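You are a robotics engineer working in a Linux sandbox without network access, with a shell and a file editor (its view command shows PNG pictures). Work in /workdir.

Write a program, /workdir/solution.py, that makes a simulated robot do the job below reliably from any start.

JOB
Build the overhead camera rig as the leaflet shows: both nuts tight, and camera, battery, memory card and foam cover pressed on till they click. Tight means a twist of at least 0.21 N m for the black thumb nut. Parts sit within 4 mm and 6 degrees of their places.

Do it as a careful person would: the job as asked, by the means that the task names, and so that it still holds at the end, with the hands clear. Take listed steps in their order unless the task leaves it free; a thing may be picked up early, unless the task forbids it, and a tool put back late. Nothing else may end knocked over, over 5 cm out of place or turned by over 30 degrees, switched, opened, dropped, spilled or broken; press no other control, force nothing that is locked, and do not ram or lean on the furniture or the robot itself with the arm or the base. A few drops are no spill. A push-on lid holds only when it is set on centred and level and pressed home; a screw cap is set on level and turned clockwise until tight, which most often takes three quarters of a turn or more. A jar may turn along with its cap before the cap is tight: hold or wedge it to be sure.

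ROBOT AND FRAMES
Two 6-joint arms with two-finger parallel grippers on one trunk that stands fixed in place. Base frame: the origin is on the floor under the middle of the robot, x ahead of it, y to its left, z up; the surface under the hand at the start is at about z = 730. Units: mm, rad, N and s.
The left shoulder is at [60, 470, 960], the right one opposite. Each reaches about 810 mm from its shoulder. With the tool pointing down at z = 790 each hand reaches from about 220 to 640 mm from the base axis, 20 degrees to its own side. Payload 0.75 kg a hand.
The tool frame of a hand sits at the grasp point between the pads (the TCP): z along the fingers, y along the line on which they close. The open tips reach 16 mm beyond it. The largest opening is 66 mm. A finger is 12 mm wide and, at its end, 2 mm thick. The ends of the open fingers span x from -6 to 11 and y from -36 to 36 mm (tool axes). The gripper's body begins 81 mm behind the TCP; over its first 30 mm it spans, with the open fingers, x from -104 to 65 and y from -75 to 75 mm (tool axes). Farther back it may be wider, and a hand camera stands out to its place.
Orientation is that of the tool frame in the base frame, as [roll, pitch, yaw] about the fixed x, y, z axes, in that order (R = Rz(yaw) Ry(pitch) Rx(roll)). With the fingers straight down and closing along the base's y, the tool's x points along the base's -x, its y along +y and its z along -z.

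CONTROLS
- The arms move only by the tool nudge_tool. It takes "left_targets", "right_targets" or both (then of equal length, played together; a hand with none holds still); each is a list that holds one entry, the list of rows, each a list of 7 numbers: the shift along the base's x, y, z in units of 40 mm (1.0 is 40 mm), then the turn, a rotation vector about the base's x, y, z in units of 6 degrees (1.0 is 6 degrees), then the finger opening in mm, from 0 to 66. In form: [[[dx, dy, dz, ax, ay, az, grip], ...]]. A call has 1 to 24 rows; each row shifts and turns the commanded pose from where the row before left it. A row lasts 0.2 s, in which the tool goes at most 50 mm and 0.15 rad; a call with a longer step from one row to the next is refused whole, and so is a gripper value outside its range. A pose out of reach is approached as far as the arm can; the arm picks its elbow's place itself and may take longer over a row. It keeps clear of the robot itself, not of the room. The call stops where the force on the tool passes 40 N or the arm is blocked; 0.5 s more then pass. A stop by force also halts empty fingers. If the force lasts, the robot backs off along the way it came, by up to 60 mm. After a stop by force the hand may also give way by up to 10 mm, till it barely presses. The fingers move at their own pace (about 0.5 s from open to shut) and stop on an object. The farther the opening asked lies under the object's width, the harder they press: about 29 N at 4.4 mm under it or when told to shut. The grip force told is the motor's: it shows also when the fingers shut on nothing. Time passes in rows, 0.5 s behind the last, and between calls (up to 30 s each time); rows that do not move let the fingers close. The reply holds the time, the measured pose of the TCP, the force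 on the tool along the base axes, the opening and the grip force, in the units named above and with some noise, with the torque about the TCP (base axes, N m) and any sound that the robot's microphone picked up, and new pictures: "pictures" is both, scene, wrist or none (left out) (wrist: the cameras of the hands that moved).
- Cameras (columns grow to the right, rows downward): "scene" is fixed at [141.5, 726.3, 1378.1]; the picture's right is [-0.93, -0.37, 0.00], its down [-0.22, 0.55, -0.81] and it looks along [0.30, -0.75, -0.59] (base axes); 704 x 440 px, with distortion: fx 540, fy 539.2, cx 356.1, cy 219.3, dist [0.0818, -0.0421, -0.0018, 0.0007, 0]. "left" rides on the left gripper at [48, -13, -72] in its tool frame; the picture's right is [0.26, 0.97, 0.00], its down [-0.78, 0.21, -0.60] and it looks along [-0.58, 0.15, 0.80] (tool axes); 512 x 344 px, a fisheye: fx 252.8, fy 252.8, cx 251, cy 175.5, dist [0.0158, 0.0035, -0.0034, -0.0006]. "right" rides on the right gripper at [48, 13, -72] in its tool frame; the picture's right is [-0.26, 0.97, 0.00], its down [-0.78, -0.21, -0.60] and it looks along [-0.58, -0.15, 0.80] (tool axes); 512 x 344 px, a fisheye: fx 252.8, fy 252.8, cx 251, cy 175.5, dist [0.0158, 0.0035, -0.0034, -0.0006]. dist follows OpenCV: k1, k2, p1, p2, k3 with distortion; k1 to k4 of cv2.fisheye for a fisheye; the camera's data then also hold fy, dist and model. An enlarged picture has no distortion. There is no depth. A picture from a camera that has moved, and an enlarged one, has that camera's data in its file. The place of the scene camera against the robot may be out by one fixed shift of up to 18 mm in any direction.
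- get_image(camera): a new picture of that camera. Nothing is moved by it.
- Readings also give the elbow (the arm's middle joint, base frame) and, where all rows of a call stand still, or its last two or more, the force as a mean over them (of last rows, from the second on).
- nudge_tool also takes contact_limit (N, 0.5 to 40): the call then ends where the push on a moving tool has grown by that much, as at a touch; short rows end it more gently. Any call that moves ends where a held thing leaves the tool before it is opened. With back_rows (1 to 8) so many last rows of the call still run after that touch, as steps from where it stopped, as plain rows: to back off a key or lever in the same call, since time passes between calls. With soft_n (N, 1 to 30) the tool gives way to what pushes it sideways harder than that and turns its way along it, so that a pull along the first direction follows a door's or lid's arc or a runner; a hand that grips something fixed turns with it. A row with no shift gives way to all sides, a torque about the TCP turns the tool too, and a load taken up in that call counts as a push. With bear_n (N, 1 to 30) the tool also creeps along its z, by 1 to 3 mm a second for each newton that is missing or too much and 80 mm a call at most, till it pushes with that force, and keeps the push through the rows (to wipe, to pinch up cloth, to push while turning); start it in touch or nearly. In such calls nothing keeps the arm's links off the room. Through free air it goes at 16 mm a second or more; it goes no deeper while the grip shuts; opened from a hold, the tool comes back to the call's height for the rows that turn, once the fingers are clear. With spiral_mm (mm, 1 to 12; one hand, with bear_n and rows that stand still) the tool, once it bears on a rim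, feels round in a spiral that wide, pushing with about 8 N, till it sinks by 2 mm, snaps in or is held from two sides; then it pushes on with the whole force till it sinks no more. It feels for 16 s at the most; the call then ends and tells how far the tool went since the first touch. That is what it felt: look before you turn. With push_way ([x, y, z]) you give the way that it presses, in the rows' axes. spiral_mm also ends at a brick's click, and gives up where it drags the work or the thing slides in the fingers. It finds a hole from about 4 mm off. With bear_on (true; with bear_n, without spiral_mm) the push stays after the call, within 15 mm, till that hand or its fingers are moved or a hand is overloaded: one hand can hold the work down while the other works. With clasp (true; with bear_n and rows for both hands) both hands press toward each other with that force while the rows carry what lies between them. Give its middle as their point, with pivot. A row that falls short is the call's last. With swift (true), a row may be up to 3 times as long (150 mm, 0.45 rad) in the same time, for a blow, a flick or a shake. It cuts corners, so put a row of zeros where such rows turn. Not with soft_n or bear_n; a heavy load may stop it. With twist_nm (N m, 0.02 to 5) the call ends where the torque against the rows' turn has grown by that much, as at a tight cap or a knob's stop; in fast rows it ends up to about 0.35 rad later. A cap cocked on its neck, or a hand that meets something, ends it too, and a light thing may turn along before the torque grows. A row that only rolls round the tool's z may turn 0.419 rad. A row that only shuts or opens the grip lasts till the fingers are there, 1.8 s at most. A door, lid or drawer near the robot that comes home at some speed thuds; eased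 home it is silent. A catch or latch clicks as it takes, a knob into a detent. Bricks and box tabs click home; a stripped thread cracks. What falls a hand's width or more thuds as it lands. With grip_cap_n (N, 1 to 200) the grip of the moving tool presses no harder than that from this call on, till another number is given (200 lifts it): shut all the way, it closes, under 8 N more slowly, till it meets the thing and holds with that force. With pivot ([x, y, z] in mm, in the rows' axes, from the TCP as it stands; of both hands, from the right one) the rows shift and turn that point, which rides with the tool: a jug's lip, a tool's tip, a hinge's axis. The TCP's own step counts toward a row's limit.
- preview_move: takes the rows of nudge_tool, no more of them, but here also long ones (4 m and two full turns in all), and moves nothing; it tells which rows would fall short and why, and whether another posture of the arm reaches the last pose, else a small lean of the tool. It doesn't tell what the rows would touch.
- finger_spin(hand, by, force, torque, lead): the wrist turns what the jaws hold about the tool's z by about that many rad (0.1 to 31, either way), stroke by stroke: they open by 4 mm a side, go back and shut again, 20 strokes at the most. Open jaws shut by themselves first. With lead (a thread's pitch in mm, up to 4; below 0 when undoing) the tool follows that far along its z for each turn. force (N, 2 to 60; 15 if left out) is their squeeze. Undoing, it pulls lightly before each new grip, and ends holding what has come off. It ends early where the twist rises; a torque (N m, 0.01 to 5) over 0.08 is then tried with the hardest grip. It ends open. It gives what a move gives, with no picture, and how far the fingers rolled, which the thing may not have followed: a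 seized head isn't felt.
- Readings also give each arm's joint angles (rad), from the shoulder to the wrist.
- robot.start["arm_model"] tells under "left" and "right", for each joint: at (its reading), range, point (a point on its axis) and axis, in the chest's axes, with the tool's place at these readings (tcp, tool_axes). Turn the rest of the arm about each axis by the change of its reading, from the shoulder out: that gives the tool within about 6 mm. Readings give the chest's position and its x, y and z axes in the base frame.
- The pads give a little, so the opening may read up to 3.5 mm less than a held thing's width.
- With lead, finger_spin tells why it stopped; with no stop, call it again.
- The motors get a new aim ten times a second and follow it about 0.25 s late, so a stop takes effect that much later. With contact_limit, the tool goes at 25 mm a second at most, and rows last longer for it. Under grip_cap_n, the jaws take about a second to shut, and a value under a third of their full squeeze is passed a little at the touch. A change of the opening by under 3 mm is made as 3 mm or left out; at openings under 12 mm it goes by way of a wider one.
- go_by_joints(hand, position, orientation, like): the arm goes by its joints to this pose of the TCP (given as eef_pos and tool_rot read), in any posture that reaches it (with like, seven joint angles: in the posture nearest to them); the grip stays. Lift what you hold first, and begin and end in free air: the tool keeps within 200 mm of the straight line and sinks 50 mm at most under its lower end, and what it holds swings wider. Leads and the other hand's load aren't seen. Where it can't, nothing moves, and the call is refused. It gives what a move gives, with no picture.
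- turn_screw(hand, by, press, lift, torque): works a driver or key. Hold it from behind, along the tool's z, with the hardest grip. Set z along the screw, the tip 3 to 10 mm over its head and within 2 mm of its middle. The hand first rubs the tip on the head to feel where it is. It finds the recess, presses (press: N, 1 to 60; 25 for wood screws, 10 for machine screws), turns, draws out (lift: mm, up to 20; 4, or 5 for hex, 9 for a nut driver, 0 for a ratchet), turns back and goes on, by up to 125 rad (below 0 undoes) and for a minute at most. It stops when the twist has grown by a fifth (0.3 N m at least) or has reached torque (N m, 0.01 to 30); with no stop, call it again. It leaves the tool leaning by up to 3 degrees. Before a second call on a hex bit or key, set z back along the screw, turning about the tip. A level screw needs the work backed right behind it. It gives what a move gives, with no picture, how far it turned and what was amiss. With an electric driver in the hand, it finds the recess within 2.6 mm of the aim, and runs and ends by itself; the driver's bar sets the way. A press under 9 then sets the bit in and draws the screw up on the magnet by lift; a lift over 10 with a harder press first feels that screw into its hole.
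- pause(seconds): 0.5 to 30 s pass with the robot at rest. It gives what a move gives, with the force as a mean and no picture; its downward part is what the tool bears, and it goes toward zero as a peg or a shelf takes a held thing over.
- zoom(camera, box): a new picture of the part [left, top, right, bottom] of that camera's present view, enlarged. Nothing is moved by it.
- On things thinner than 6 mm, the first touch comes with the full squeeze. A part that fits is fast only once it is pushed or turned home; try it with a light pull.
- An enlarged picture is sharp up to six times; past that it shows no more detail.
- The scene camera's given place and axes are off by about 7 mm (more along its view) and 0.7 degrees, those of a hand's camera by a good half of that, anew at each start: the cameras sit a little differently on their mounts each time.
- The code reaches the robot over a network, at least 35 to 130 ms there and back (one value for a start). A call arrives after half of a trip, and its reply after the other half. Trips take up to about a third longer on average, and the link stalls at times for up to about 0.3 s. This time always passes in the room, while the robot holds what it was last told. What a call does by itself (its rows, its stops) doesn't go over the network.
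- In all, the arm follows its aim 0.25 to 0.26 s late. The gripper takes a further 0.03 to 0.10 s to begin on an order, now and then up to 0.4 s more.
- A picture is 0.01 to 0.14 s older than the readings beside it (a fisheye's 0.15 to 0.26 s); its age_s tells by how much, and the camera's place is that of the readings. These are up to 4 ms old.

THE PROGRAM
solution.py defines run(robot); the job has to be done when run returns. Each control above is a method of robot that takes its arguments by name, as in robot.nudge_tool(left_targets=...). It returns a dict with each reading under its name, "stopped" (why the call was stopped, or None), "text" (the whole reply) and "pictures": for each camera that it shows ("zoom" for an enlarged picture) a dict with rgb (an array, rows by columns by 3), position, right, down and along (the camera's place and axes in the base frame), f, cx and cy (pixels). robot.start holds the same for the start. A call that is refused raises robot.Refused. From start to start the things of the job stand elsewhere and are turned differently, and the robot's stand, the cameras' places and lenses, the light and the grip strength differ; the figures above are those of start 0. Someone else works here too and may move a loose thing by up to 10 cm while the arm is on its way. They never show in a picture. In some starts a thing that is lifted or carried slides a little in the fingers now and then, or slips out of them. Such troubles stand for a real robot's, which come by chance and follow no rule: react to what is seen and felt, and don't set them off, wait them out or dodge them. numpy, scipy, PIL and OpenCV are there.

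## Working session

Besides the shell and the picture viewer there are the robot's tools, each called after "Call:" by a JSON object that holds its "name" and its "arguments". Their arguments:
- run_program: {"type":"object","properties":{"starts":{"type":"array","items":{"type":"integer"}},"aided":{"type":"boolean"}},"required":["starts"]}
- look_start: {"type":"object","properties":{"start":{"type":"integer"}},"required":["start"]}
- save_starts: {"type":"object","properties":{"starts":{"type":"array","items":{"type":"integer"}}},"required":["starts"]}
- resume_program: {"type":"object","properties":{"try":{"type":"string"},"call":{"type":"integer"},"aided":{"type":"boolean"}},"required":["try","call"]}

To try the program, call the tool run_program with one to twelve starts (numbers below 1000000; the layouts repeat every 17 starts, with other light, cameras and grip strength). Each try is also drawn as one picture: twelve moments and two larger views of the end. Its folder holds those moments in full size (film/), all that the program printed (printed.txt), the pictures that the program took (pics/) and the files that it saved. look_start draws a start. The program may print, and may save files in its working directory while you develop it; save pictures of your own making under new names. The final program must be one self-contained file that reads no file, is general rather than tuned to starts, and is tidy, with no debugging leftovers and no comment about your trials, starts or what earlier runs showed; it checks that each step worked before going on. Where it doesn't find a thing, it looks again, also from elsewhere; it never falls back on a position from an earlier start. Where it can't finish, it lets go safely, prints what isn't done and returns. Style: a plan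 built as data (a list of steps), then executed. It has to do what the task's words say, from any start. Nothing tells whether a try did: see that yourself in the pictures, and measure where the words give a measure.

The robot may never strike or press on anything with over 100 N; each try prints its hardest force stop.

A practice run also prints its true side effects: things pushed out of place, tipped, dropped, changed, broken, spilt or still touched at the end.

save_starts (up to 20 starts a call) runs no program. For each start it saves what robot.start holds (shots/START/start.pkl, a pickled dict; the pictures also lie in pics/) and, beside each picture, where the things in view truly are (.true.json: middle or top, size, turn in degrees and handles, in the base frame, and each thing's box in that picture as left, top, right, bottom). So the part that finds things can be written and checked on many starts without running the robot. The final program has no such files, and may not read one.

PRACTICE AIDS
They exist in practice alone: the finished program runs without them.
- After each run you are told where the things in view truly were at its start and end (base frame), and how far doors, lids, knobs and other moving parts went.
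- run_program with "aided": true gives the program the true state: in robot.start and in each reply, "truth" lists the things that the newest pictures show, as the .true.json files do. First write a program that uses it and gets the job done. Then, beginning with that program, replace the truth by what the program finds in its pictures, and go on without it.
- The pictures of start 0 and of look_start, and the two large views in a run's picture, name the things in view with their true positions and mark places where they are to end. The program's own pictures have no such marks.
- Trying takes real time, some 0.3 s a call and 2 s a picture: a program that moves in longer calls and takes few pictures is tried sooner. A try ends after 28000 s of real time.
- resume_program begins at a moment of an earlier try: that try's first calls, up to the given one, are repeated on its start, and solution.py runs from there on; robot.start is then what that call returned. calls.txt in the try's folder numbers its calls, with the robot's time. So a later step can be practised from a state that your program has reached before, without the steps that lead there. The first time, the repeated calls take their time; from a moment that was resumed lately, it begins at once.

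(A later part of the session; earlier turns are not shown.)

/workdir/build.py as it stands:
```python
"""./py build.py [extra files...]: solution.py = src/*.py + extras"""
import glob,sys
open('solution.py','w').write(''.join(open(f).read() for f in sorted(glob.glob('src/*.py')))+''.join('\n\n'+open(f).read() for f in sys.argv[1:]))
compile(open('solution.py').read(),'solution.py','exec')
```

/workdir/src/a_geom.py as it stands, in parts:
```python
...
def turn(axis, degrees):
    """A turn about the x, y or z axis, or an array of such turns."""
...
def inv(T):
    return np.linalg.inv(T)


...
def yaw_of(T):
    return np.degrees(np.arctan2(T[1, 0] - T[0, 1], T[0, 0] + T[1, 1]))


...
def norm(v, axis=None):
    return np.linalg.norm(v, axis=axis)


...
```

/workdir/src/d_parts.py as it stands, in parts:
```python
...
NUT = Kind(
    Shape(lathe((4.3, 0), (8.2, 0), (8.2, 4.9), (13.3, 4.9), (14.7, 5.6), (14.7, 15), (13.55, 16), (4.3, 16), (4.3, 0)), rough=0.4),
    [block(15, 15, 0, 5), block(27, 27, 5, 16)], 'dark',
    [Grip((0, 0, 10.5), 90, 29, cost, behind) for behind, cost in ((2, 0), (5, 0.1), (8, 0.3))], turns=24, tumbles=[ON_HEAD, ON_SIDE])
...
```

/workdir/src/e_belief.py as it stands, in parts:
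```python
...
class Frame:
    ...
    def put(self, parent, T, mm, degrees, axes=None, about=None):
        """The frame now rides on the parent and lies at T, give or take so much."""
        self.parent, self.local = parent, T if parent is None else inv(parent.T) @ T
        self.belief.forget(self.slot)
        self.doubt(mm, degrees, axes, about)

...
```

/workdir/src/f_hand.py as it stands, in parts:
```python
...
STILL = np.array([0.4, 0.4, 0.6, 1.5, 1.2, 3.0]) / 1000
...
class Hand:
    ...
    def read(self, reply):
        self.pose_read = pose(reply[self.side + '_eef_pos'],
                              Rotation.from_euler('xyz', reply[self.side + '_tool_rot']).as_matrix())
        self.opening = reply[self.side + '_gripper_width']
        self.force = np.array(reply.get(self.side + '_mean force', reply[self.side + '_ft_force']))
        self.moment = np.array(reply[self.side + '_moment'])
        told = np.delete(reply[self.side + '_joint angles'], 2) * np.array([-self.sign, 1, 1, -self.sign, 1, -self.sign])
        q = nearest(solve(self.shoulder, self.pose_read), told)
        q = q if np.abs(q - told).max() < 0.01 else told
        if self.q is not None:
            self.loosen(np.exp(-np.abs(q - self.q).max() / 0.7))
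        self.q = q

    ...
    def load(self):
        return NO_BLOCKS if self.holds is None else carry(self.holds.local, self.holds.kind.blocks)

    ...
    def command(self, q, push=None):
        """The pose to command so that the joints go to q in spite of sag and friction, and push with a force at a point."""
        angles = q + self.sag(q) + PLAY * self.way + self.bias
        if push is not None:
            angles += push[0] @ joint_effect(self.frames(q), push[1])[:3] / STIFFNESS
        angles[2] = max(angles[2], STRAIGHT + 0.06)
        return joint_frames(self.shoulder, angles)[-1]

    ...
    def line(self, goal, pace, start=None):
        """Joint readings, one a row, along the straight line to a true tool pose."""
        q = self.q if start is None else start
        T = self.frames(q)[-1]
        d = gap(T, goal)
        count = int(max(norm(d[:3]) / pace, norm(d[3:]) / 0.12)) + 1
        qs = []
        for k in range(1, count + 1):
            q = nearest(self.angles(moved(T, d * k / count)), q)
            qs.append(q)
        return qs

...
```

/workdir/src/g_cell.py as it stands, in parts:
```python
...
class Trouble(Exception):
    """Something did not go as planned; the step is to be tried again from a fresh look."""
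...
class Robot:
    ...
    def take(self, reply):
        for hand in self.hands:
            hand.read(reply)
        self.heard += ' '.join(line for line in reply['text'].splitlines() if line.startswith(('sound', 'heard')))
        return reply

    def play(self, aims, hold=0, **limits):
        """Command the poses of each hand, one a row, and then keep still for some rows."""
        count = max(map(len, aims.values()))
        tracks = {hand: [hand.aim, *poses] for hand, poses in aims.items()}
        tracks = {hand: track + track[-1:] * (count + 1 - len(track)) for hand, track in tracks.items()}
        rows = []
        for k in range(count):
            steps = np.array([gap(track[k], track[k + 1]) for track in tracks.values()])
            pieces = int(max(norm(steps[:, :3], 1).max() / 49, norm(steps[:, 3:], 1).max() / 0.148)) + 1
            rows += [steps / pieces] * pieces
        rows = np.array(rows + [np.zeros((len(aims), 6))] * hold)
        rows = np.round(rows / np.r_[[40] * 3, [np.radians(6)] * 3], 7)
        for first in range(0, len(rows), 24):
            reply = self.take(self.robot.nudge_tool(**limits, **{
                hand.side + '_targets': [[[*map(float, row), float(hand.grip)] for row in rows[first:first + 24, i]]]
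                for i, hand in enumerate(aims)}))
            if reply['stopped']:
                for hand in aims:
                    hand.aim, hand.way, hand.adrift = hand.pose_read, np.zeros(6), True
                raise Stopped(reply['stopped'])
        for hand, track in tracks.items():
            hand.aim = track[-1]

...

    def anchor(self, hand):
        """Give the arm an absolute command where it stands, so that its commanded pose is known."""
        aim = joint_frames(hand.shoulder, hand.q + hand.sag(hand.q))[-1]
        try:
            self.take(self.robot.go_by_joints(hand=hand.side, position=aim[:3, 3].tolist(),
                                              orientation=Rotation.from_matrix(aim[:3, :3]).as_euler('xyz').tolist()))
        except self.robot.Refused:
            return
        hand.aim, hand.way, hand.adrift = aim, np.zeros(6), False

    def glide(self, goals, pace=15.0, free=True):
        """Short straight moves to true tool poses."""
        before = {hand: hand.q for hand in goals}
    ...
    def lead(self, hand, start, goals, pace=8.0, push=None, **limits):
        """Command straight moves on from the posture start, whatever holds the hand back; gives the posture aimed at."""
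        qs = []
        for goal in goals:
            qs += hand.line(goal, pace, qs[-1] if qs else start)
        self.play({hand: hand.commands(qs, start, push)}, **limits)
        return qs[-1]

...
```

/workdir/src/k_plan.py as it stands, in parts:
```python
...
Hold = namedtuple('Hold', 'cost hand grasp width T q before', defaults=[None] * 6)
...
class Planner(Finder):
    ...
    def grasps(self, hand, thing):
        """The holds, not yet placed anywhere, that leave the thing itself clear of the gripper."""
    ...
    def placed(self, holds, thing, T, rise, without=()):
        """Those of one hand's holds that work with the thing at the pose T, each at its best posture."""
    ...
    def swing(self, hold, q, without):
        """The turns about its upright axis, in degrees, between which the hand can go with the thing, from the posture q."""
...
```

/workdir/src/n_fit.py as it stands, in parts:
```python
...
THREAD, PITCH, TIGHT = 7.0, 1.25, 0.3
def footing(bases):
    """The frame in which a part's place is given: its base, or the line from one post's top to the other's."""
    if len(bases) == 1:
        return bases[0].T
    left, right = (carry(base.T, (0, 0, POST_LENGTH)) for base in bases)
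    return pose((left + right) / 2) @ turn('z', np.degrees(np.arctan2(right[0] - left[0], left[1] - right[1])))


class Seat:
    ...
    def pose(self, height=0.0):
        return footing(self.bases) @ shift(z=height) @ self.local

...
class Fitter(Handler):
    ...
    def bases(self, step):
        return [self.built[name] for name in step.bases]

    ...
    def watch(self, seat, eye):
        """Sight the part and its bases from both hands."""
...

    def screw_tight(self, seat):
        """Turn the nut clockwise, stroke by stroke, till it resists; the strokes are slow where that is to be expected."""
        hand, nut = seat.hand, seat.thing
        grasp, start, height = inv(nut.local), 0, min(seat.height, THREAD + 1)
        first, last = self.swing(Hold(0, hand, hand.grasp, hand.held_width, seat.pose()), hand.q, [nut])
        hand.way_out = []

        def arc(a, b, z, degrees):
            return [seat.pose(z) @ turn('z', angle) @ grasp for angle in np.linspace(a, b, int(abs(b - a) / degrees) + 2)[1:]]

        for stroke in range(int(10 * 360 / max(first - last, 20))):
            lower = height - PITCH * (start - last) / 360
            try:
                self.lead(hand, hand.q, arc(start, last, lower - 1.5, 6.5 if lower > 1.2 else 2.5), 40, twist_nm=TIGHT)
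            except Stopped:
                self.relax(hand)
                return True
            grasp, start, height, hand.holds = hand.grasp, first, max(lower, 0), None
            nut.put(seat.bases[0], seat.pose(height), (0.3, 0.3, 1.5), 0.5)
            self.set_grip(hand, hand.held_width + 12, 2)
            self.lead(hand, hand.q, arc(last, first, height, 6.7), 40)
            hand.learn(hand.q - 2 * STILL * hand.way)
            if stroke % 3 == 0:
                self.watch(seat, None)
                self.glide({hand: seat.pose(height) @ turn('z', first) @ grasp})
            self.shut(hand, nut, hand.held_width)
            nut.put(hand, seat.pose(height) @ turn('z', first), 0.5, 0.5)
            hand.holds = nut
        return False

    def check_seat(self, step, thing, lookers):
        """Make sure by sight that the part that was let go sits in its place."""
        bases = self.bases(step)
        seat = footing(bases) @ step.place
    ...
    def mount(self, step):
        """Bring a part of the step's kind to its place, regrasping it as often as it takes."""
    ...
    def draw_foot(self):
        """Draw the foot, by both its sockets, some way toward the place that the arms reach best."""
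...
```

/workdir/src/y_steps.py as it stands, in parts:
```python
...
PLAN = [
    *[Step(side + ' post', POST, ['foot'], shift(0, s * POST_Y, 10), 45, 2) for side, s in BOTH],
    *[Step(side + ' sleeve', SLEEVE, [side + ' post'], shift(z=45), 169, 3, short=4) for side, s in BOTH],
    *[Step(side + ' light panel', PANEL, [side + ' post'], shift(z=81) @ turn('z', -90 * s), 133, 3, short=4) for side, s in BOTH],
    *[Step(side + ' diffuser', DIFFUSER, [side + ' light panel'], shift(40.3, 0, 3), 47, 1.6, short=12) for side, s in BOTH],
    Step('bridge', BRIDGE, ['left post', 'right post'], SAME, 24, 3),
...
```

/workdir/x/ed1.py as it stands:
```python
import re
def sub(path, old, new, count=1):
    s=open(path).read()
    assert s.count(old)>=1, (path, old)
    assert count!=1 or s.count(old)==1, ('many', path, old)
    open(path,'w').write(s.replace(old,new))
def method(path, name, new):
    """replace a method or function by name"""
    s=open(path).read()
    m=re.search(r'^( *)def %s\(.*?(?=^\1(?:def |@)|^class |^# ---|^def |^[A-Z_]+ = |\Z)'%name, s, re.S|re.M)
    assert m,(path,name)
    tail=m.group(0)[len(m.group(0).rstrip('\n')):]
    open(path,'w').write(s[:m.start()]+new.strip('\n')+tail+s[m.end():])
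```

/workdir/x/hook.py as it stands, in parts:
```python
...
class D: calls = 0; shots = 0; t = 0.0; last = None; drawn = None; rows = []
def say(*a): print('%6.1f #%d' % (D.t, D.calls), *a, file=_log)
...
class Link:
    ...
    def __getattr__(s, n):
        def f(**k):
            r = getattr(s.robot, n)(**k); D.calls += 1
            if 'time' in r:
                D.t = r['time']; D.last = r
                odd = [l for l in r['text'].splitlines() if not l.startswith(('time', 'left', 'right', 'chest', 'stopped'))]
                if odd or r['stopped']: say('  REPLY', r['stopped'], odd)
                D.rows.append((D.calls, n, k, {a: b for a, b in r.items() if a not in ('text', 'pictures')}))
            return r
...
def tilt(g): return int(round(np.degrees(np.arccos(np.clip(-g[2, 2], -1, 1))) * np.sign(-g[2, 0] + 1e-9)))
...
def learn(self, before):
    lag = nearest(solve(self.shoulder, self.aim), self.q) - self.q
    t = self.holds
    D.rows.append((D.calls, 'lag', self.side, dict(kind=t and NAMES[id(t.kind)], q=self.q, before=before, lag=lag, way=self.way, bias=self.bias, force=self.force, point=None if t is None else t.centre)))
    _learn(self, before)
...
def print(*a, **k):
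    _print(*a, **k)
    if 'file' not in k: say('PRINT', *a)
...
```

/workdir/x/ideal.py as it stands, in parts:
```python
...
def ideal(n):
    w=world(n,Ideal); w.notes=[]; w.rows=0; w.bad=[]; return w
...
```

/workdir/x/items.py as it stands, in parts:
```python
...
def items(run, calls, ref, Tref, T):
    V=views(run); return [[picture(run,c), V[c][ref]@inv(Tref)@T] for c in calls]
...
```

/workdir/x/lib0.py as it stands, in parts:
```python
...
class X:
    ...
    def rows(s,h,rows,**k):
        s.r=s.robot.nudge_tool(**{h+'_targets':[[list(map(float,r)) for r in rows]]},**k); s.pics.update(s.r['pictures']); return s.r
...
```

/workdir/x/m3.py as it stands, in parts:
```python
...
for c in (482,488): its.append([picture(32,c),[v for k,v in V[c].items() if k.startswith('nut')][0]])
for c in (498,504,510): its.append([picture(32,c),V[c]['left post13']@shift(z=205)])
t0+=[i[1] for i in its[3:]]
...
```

```bash
cd /workdir && cat > x/p1.py <<'EOF'
exec(open('x/st.py').read())
for L in (3,4,2):
  w=ideal(L); w.draw_foot()
  for st in PLAN[:8]: w.mount(st)
  b=w.bridge; b.put(w.built['left post'],footing(w.bases(PLAN[8])),1,1); b.built=True; w.built['bridge']=b
  nut=[t for t in w.things if t.kind is NUT][0]
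  for st,hand in zip(PLAN[9:11],w.hands):
    seat=footing(w.bases(st))@st.place
    H=w.placed(w.grasps(hand,nut),nut,seat,28)
    out={}
    for h in H:
        s=w.swing(h,h.q[0],[nut]); out.setdefault(tilt(h.grasp),[]).append('%d'%np.ptp(s))
    print(L,st.name,' '.join('%d:%s'%(k,'/'.join(v)) for k,v in sorted(out.items())))
EOF
./py x/p1.py
```

```text
3 left nut -120:30/30/30 -112:36/36/36 -105:36/36/36 -97:36/36/36 -90:24/12/24 -82:60/60/60 -75:60/60/60 -68:54/54/54 -60:54/54/54 -52:24/54/54 -45:24/60/60 -37:24/24/60 -30:24/24/54 -23:18/24/54 -15:30 15:0 23:18/24/24 30:24/24/24 38:24/24/24 45:24/24/24 53:24/24/24 60:24/24/24 68:24/24/24 75:24/24/24 83:24/24/24 90:12/12/24 98:12/24/24 105:12/24/24 112:12/24/24 120:12/12/24 128:0/0
3 right nut -105:24/24/24 -97:36/36/36 -90:24/12/24 -82:84/84/84 -75:84/84/84 -68:78/78/78 -60:78/78/78 -52:24/84/84 -45:24/84/84 -37:24/24/96 -30:24/24/102 -23:24/24/108 -15:24/36/120 -8:24/24/138 0:24/24/180 8:24/24/180 15:24/24/24 23:24/24/24 30:24/24/24 38:24/24/24 45:24/24/24 53:24/24/24 60:24/24/24 68:24/24/24 75:24/24/24 83:24/24/24 90:12/12/24 98:12/24/24 105:12/24/24 112:12/24/24 120:12/12/18
4 left nut -120:30/30/30 -112:36/36/36 -105:36/36/36 -97:36/36/36 -90:24/12/24 -82:72/72/66 -75:72/72/66 -68:66/72/60 -60:72/66/66 -52:24/66/60 -45:24/66/66 -37:24/24/66 -30:24/24/66 -23:24/24/60 -15:24/24/54 15:24/24/0 23:24/24/24 30:24/24/24 38:24/24/24 45:24/24/24 53:24/24/24 60:24/24/24 68:24/24/24 75:24/24/24 83:24/24/24 90:12/12/24 98:12/24/24 105:12/24/24 112:12/24/24 120:12/12/24 128:0/0
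4 right nut -112:0/0/0 -105:36/36/36 -97:36/36/36 -90:24/12/24 -82:78/78/78 -75:78/78/78 -68:72/72/72 -60:78/72/72 -52:24/78/72 -45:24/78/78 -37:24/24/84 -30:24/24/84 -23:24/24/84 -15:24/36/90 -8:24/24/102 8:24/24/144 15:24/24/24 23:24/24/24 30:24/24/24 38:24/24/24 45:24/24/24 53:24/24/24 60:24/24/24 68:24/24/24 75:24/24/24 83:24/24/24 90:12/12/24 98:12/24/24 105:12/24/24 112:12/24/24 120:12/12/24
2 left nut -120:18/18/18 -112:24/24/24 -105:24/24/24 -97:30/30/30 -90:24/18/24 -82:60/60/60 -75:54/54/48 -68:60/48/48 -60:48/48/48 -52:18/48/54 -45:18/54/54 -37:12/12/42 -30:12/12/42 -23:24 30:12/12 38:12/12/12 45:18/18/18 53:18/18/18 60:18/18/18 68:24/24/18 75:24/24/24 83:24/24/24 90:12/18/24 98:12/24/24 105:12/18/18 112:12/18/18 120:6/6/12
2 right nut -105:30/30/30 -97:30/30/30 -90:24/24/24 -82:72/72/72 -75:66/66/72 -68:60/66/66 -60:66/66/72 -52:24/66/66 -45:24/66/66 -37:24/24/72 -30:24/24/72 -23:24/30/66 -15:24/60 -8:42 8:114 15:24/24/0 23:24/24/24 30:24/24/24 38:24/24/24 45:24/24/24 53:24/24/24 60:24/24/24 68:24/24/24 75:24/24/24 83:24/24/24 90:12/18/24 98:12/24/24 105:12/24/24 112:12/18/18 120:12/12/18
```

```bash
cd /workdir && cat > x/p1.py <<'EOF'
import pickle,numpy as np
R=pickle.load(open('runs/035_start3/rows.pkl','rb'))
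for r in R:
    if r[0] in (680,683,684,685,686) and r[1]=='nudge_tool': print(r[0],{k:v for k,v in r[3].items() if k.startswith(('left','stopped')) and 'elbow' not in k and 'joint' not in k})
EOF
./py x/p1.py
```

```text
680 {'stopped': None, 'left_eef_pos': [521.6, 88.6, 969.7], 'left_tool_rot': [3.101, -0.799, -1.75], 'left_ft_force': [-3.9, 0.3, 0.8], 'left_moment': [-0.11, -0.09, 0.13], 'left_gripper_width': 28.9, 'left_grip_force': 26.9}
683 {'stopped': None, 'left_eef_pos': [516.9, 89.2, 963.6], 'left_tool_rot': [3.091, -0.764, -0.793], 'left_ft_force': [2.4, -3.5, 0.9], 'left_mean force': [3.14, -2.7, 0.05], 'left_moment': [0.08, 0.01, 0.03], 'left_gripper_width': 28.5, 'left_grip_force': 32.8}
684 {'stopped': 'stopped in row 14 (left hand): the torque grew by the amount asked; the commanded pose is now the measured one', 'left_eef_pos': [520.2, 88.7, 967.6], 'left_tool_rot': [3.058, -0.787, -1.328], 'left_ft_force': [0.6, 0.8, 1.8], 'left_moment': [0.05, 0.12, -0.08], 'left_gripper_width': 28.1, 'left_grip_force': 30.7, 'stopped in row 14 (left hand)': 'the torque grew by the amount asked; the commanded pose is now the measured one'}
685 {'stopped': None, 'left_eef_pos': [520.6, 88.4, 967.5], 'left_tool_rot': [3.056, -0.787, -1.321], 'left_ft_force': [-1.1, 2.3, -2.5], 'left_moment': [-0.03, 0.49, -0.2], 'left_gripper_width': 28.1, 'left_grip_force': 31.5}
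686 {'stopped': None, 'left_eef_pos': [521.5, 88.3, 968.5], 'left_tool_rot': [3.068, -0.791, -1.332], 'left_ft_force': [0.3, -0.1, -1.1], 'left_mean force': [0.28, 0.36, -1.08], 'left_moment': [0.06, 0.07, -0.04], 'left_gripper_width': 45.0, 'left_grip_force': 0.1}
```

```bash
cd /workdir && cat > x/ed2.py <<'EOF'
exec(open('x/ed1.py').read())
method('src/n_fit.py','screw_tight','''
    def screw_tight(self, seat):
        """Turn the nut clockwise, stroke by stroke, till it has resisted twice running; slowly where that is to be expected."""
        hand, nut = seat.hand, seat.thing
        grasp, start, height, stops = inv(nut.local), 0, THREAD, 0
        first, last = self.swing(Hold(0, hand, hand.grasp, hand.held_width, seat.pose()), hand.q, [nut])
        shut, hand.way_out = hand.grip, []

        def arc(a, b, z, degrees, wait):
            angles = np.r_[[a] * wait, np.linspace(a, b, int(abs(b - a) / degrees) + 2)[1:]]
            return seat.pose(z) @ turn('z', angles) @ grasp

        for stroke in range(int(12 * 360 / max(first - last, 20))):
            height = max(height - 0.9 * PITCH * (start - last) / 360, 0)
            hand.grip, end = shut, last
            try:
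                self.lead(hand, hand.q, arc(start, last, height - 1.5, 2.5 if stops or height < 0.7 else 8, 3), 40, twist_nm=TIGHT)
                stops = 0
            except Stopped:
                stops, end = stops + 1, yaw_of(inv(seat.pose()) @ hand.T @ inv(grasp))
            if not hand.gripping:
                raise Trouble('the fingers did not shut on the %s' % seat.step.name)
            if stops == 2:
                return True
            grasp, start, hand.holds, hand.grip = hand.grasp, first, None, hand.held_width + 12
            nut.put(seat.bases[0], seat.pose(height), (0.3, 0.3, 1.5), 0.5)
            self.lead(hand, hand.q, arc(end, first, height, 8, 1 + 2 * stops), 40)
            hand.learn(hand.q - 2 * STILL * hand.way)
            if stroke % 6 == 0:
                self.watch(seat, None)
                height = np.clip((height + seat.height) / 2, 0, THREAD)
        return False
''')
sub('src/f_hand.py',"count = int(max(norm(d[:3]) / pace, norm(d[3:]) / 0.12)) + 1","count = int(max(norm(d[:3]) / pace, norm(d[3:]) / 0.141)) + 1")
sub('src/f_hand.py',"        told = np.delete(reply[self.side + '_joint angles'], 2) *","        self.joints = list(reply[self.side + '_joint angles'])\n        told = np.delete(self.joints, 2) *")
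sub('src/g_cell.py',"""                for hand in aims:
                    hand.aim, hand.way, hand.adrift = hand.pose_read, np.zeros(6), True
""","""                for hand in aims:
                    self.anchor(hand)
""")
method('src/g_cell.py','anchor','''
    def anchor(self, hand):
        """Give the arm an absolute command to stay where it stands, so that its commanded pose is known."""
        hand.way = np.zeros(6)
        hand.aim = hand.command(hand.q)
        try:
            self.take(self.robot.go_by_joints(hand=hand.side, position=hand.aim[:3, 3].tolist(), like=hand.joints,
                                              orientation=Rotation.from_matrix(hand.aim[:3, :3]).as_euler('xyz').tolist()))
            hand.adrift = False
        except self.robot.Refused:
            hand.adrift = True
''')
sub('x/hook.py',"            r = getattr(s.robot, n)(**k); D.calls += 1\n","""            try: r = getattr(s.robot, n)(**k); D.calls += 1
            except s.Refused as e: say('  REFUSED', n, e); raise
            if n == 'go_by_joints': say('    anchor', k['hand'], r[k['hand'] + '_eef_pos'], r[k['hand'] + '_ft_force'], r[k['hand'] + '_moment'])
""")
EOF
./py x/ed2.py; echo '{"until": 14, "resume": "runs/035_start3/state/12.pkl"}' > opt.json && ./py build.py x/hook.py
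```

```text
(no output)
```

Call:
{"name": "resume_program", "arguments": {"try": "035_start3", "call": 688}}

```text
start 3: the program ran to its end; ended at 1537 s after 361 calls; force stops 0; side effects: none; picture: runs/036_start3/film.png
truly, at the start (base frame, mm): rig foot middle [518.0, -70.0, 769.0], turned -90.0 degrees; rig post middle [588.0, 260.0, 854.0], turned -90.0 degrees; spacer sleeve middle [284.0, -42.0, 760.0], turned 157.0 degrees; light panel middle [482.0, 164.0, 767.0], turned 142.0 degrees; diffuser middle [363.0, 281.0, 778.0], turned -90.0 degrees; rig post middle [588.0, 180.0, 854.0], turned -90.0 degrees; spacer sleeve middle [290.0, -98.0, 760.0], turned 158.0 degrees; light panel middle [487.0, 282.0, 767.0], turned -76.0 degrees; diffuser middle [363.0, 231.0, 778.0], turned -90.0 degrees; camera bridge middle [368.0, -70.0, 769.0], turned -90.0 degrees; camera lens middle [482.0, -305.0, 773.0], turned -90.0 degrees; microphone middle [588.0, -310.0, 784.0], turned -90.0 degrees; black thumb nut middle [297.0, -174.0, 750.0], turned 136.0 degrees; black thumb nut middle [296.0, -320.0, 750.0], turned 163.0 degrees; film camera middle [480.0, -451.0, 763.0], turned 111.0 degrees; camera battery middle [588.0, -410.0, 771.0], turned -90.0 degrees
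truly, at the end (base frame, mm): rig foot middle [518.0, -70.0, 769.0], turned -90.0 degrees; rig post middle [518.0, 80.0, 859.0], turned -91.0 degrees; spacer sleeve middle [518.0, 80.0, 815.0], turned 180.0 degrees; light panel middle [519.0, -204.0, 858.0], turned 88.0 degrees; diffuser middle [518.0, 39.0, 869.0], turned -91.0 degrees; rig post middle [518.0, -220.0, 859.0], turned 178.0 degrees; spacer sleeve middle [518.0, -219.0, 815.0], turned -91.0 degrees; light panel middle [518.0, 64.0, 858.0], turned -91.0 degrees; diffuser middle [519.0, -178.0, 869.0], turned -92.0 degrees; camera bridge middle [519.0, -70.0, 955.0], turned -90.0 degrees; camera lens middle [492.0, -306.0, 773.0], turned -83.0 degrees; microphone middle [588.0, -310.0, 784.0], turned -90.0 degrees; black thumb nut middle [518.0, 80.0, 958.0], turned 115.0 degrees; film camera middle [480.0, -451.0, 763.0], turned 111.0 degrees; camera battery middle [588.0, -410.0, 771.0], turned -90.0 degrees; memory card middle [588.0, -360.0, 767.0], turned -90.0 degrees
trouble: stopped in row 4 (right hand): the held thing left the tool; the commanded pose is now the measured one
^^^^^^^^^^^^^^^^^^^^^^^^^^^^^^^^^^^^^^^^^^^^^^^^^^^^^^^^
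  File "solution.py", line 2092, in carry_out
    raise Lost('gave up after repeated trouble')
<run_path>.Lost: gave up after repeated trouble
```

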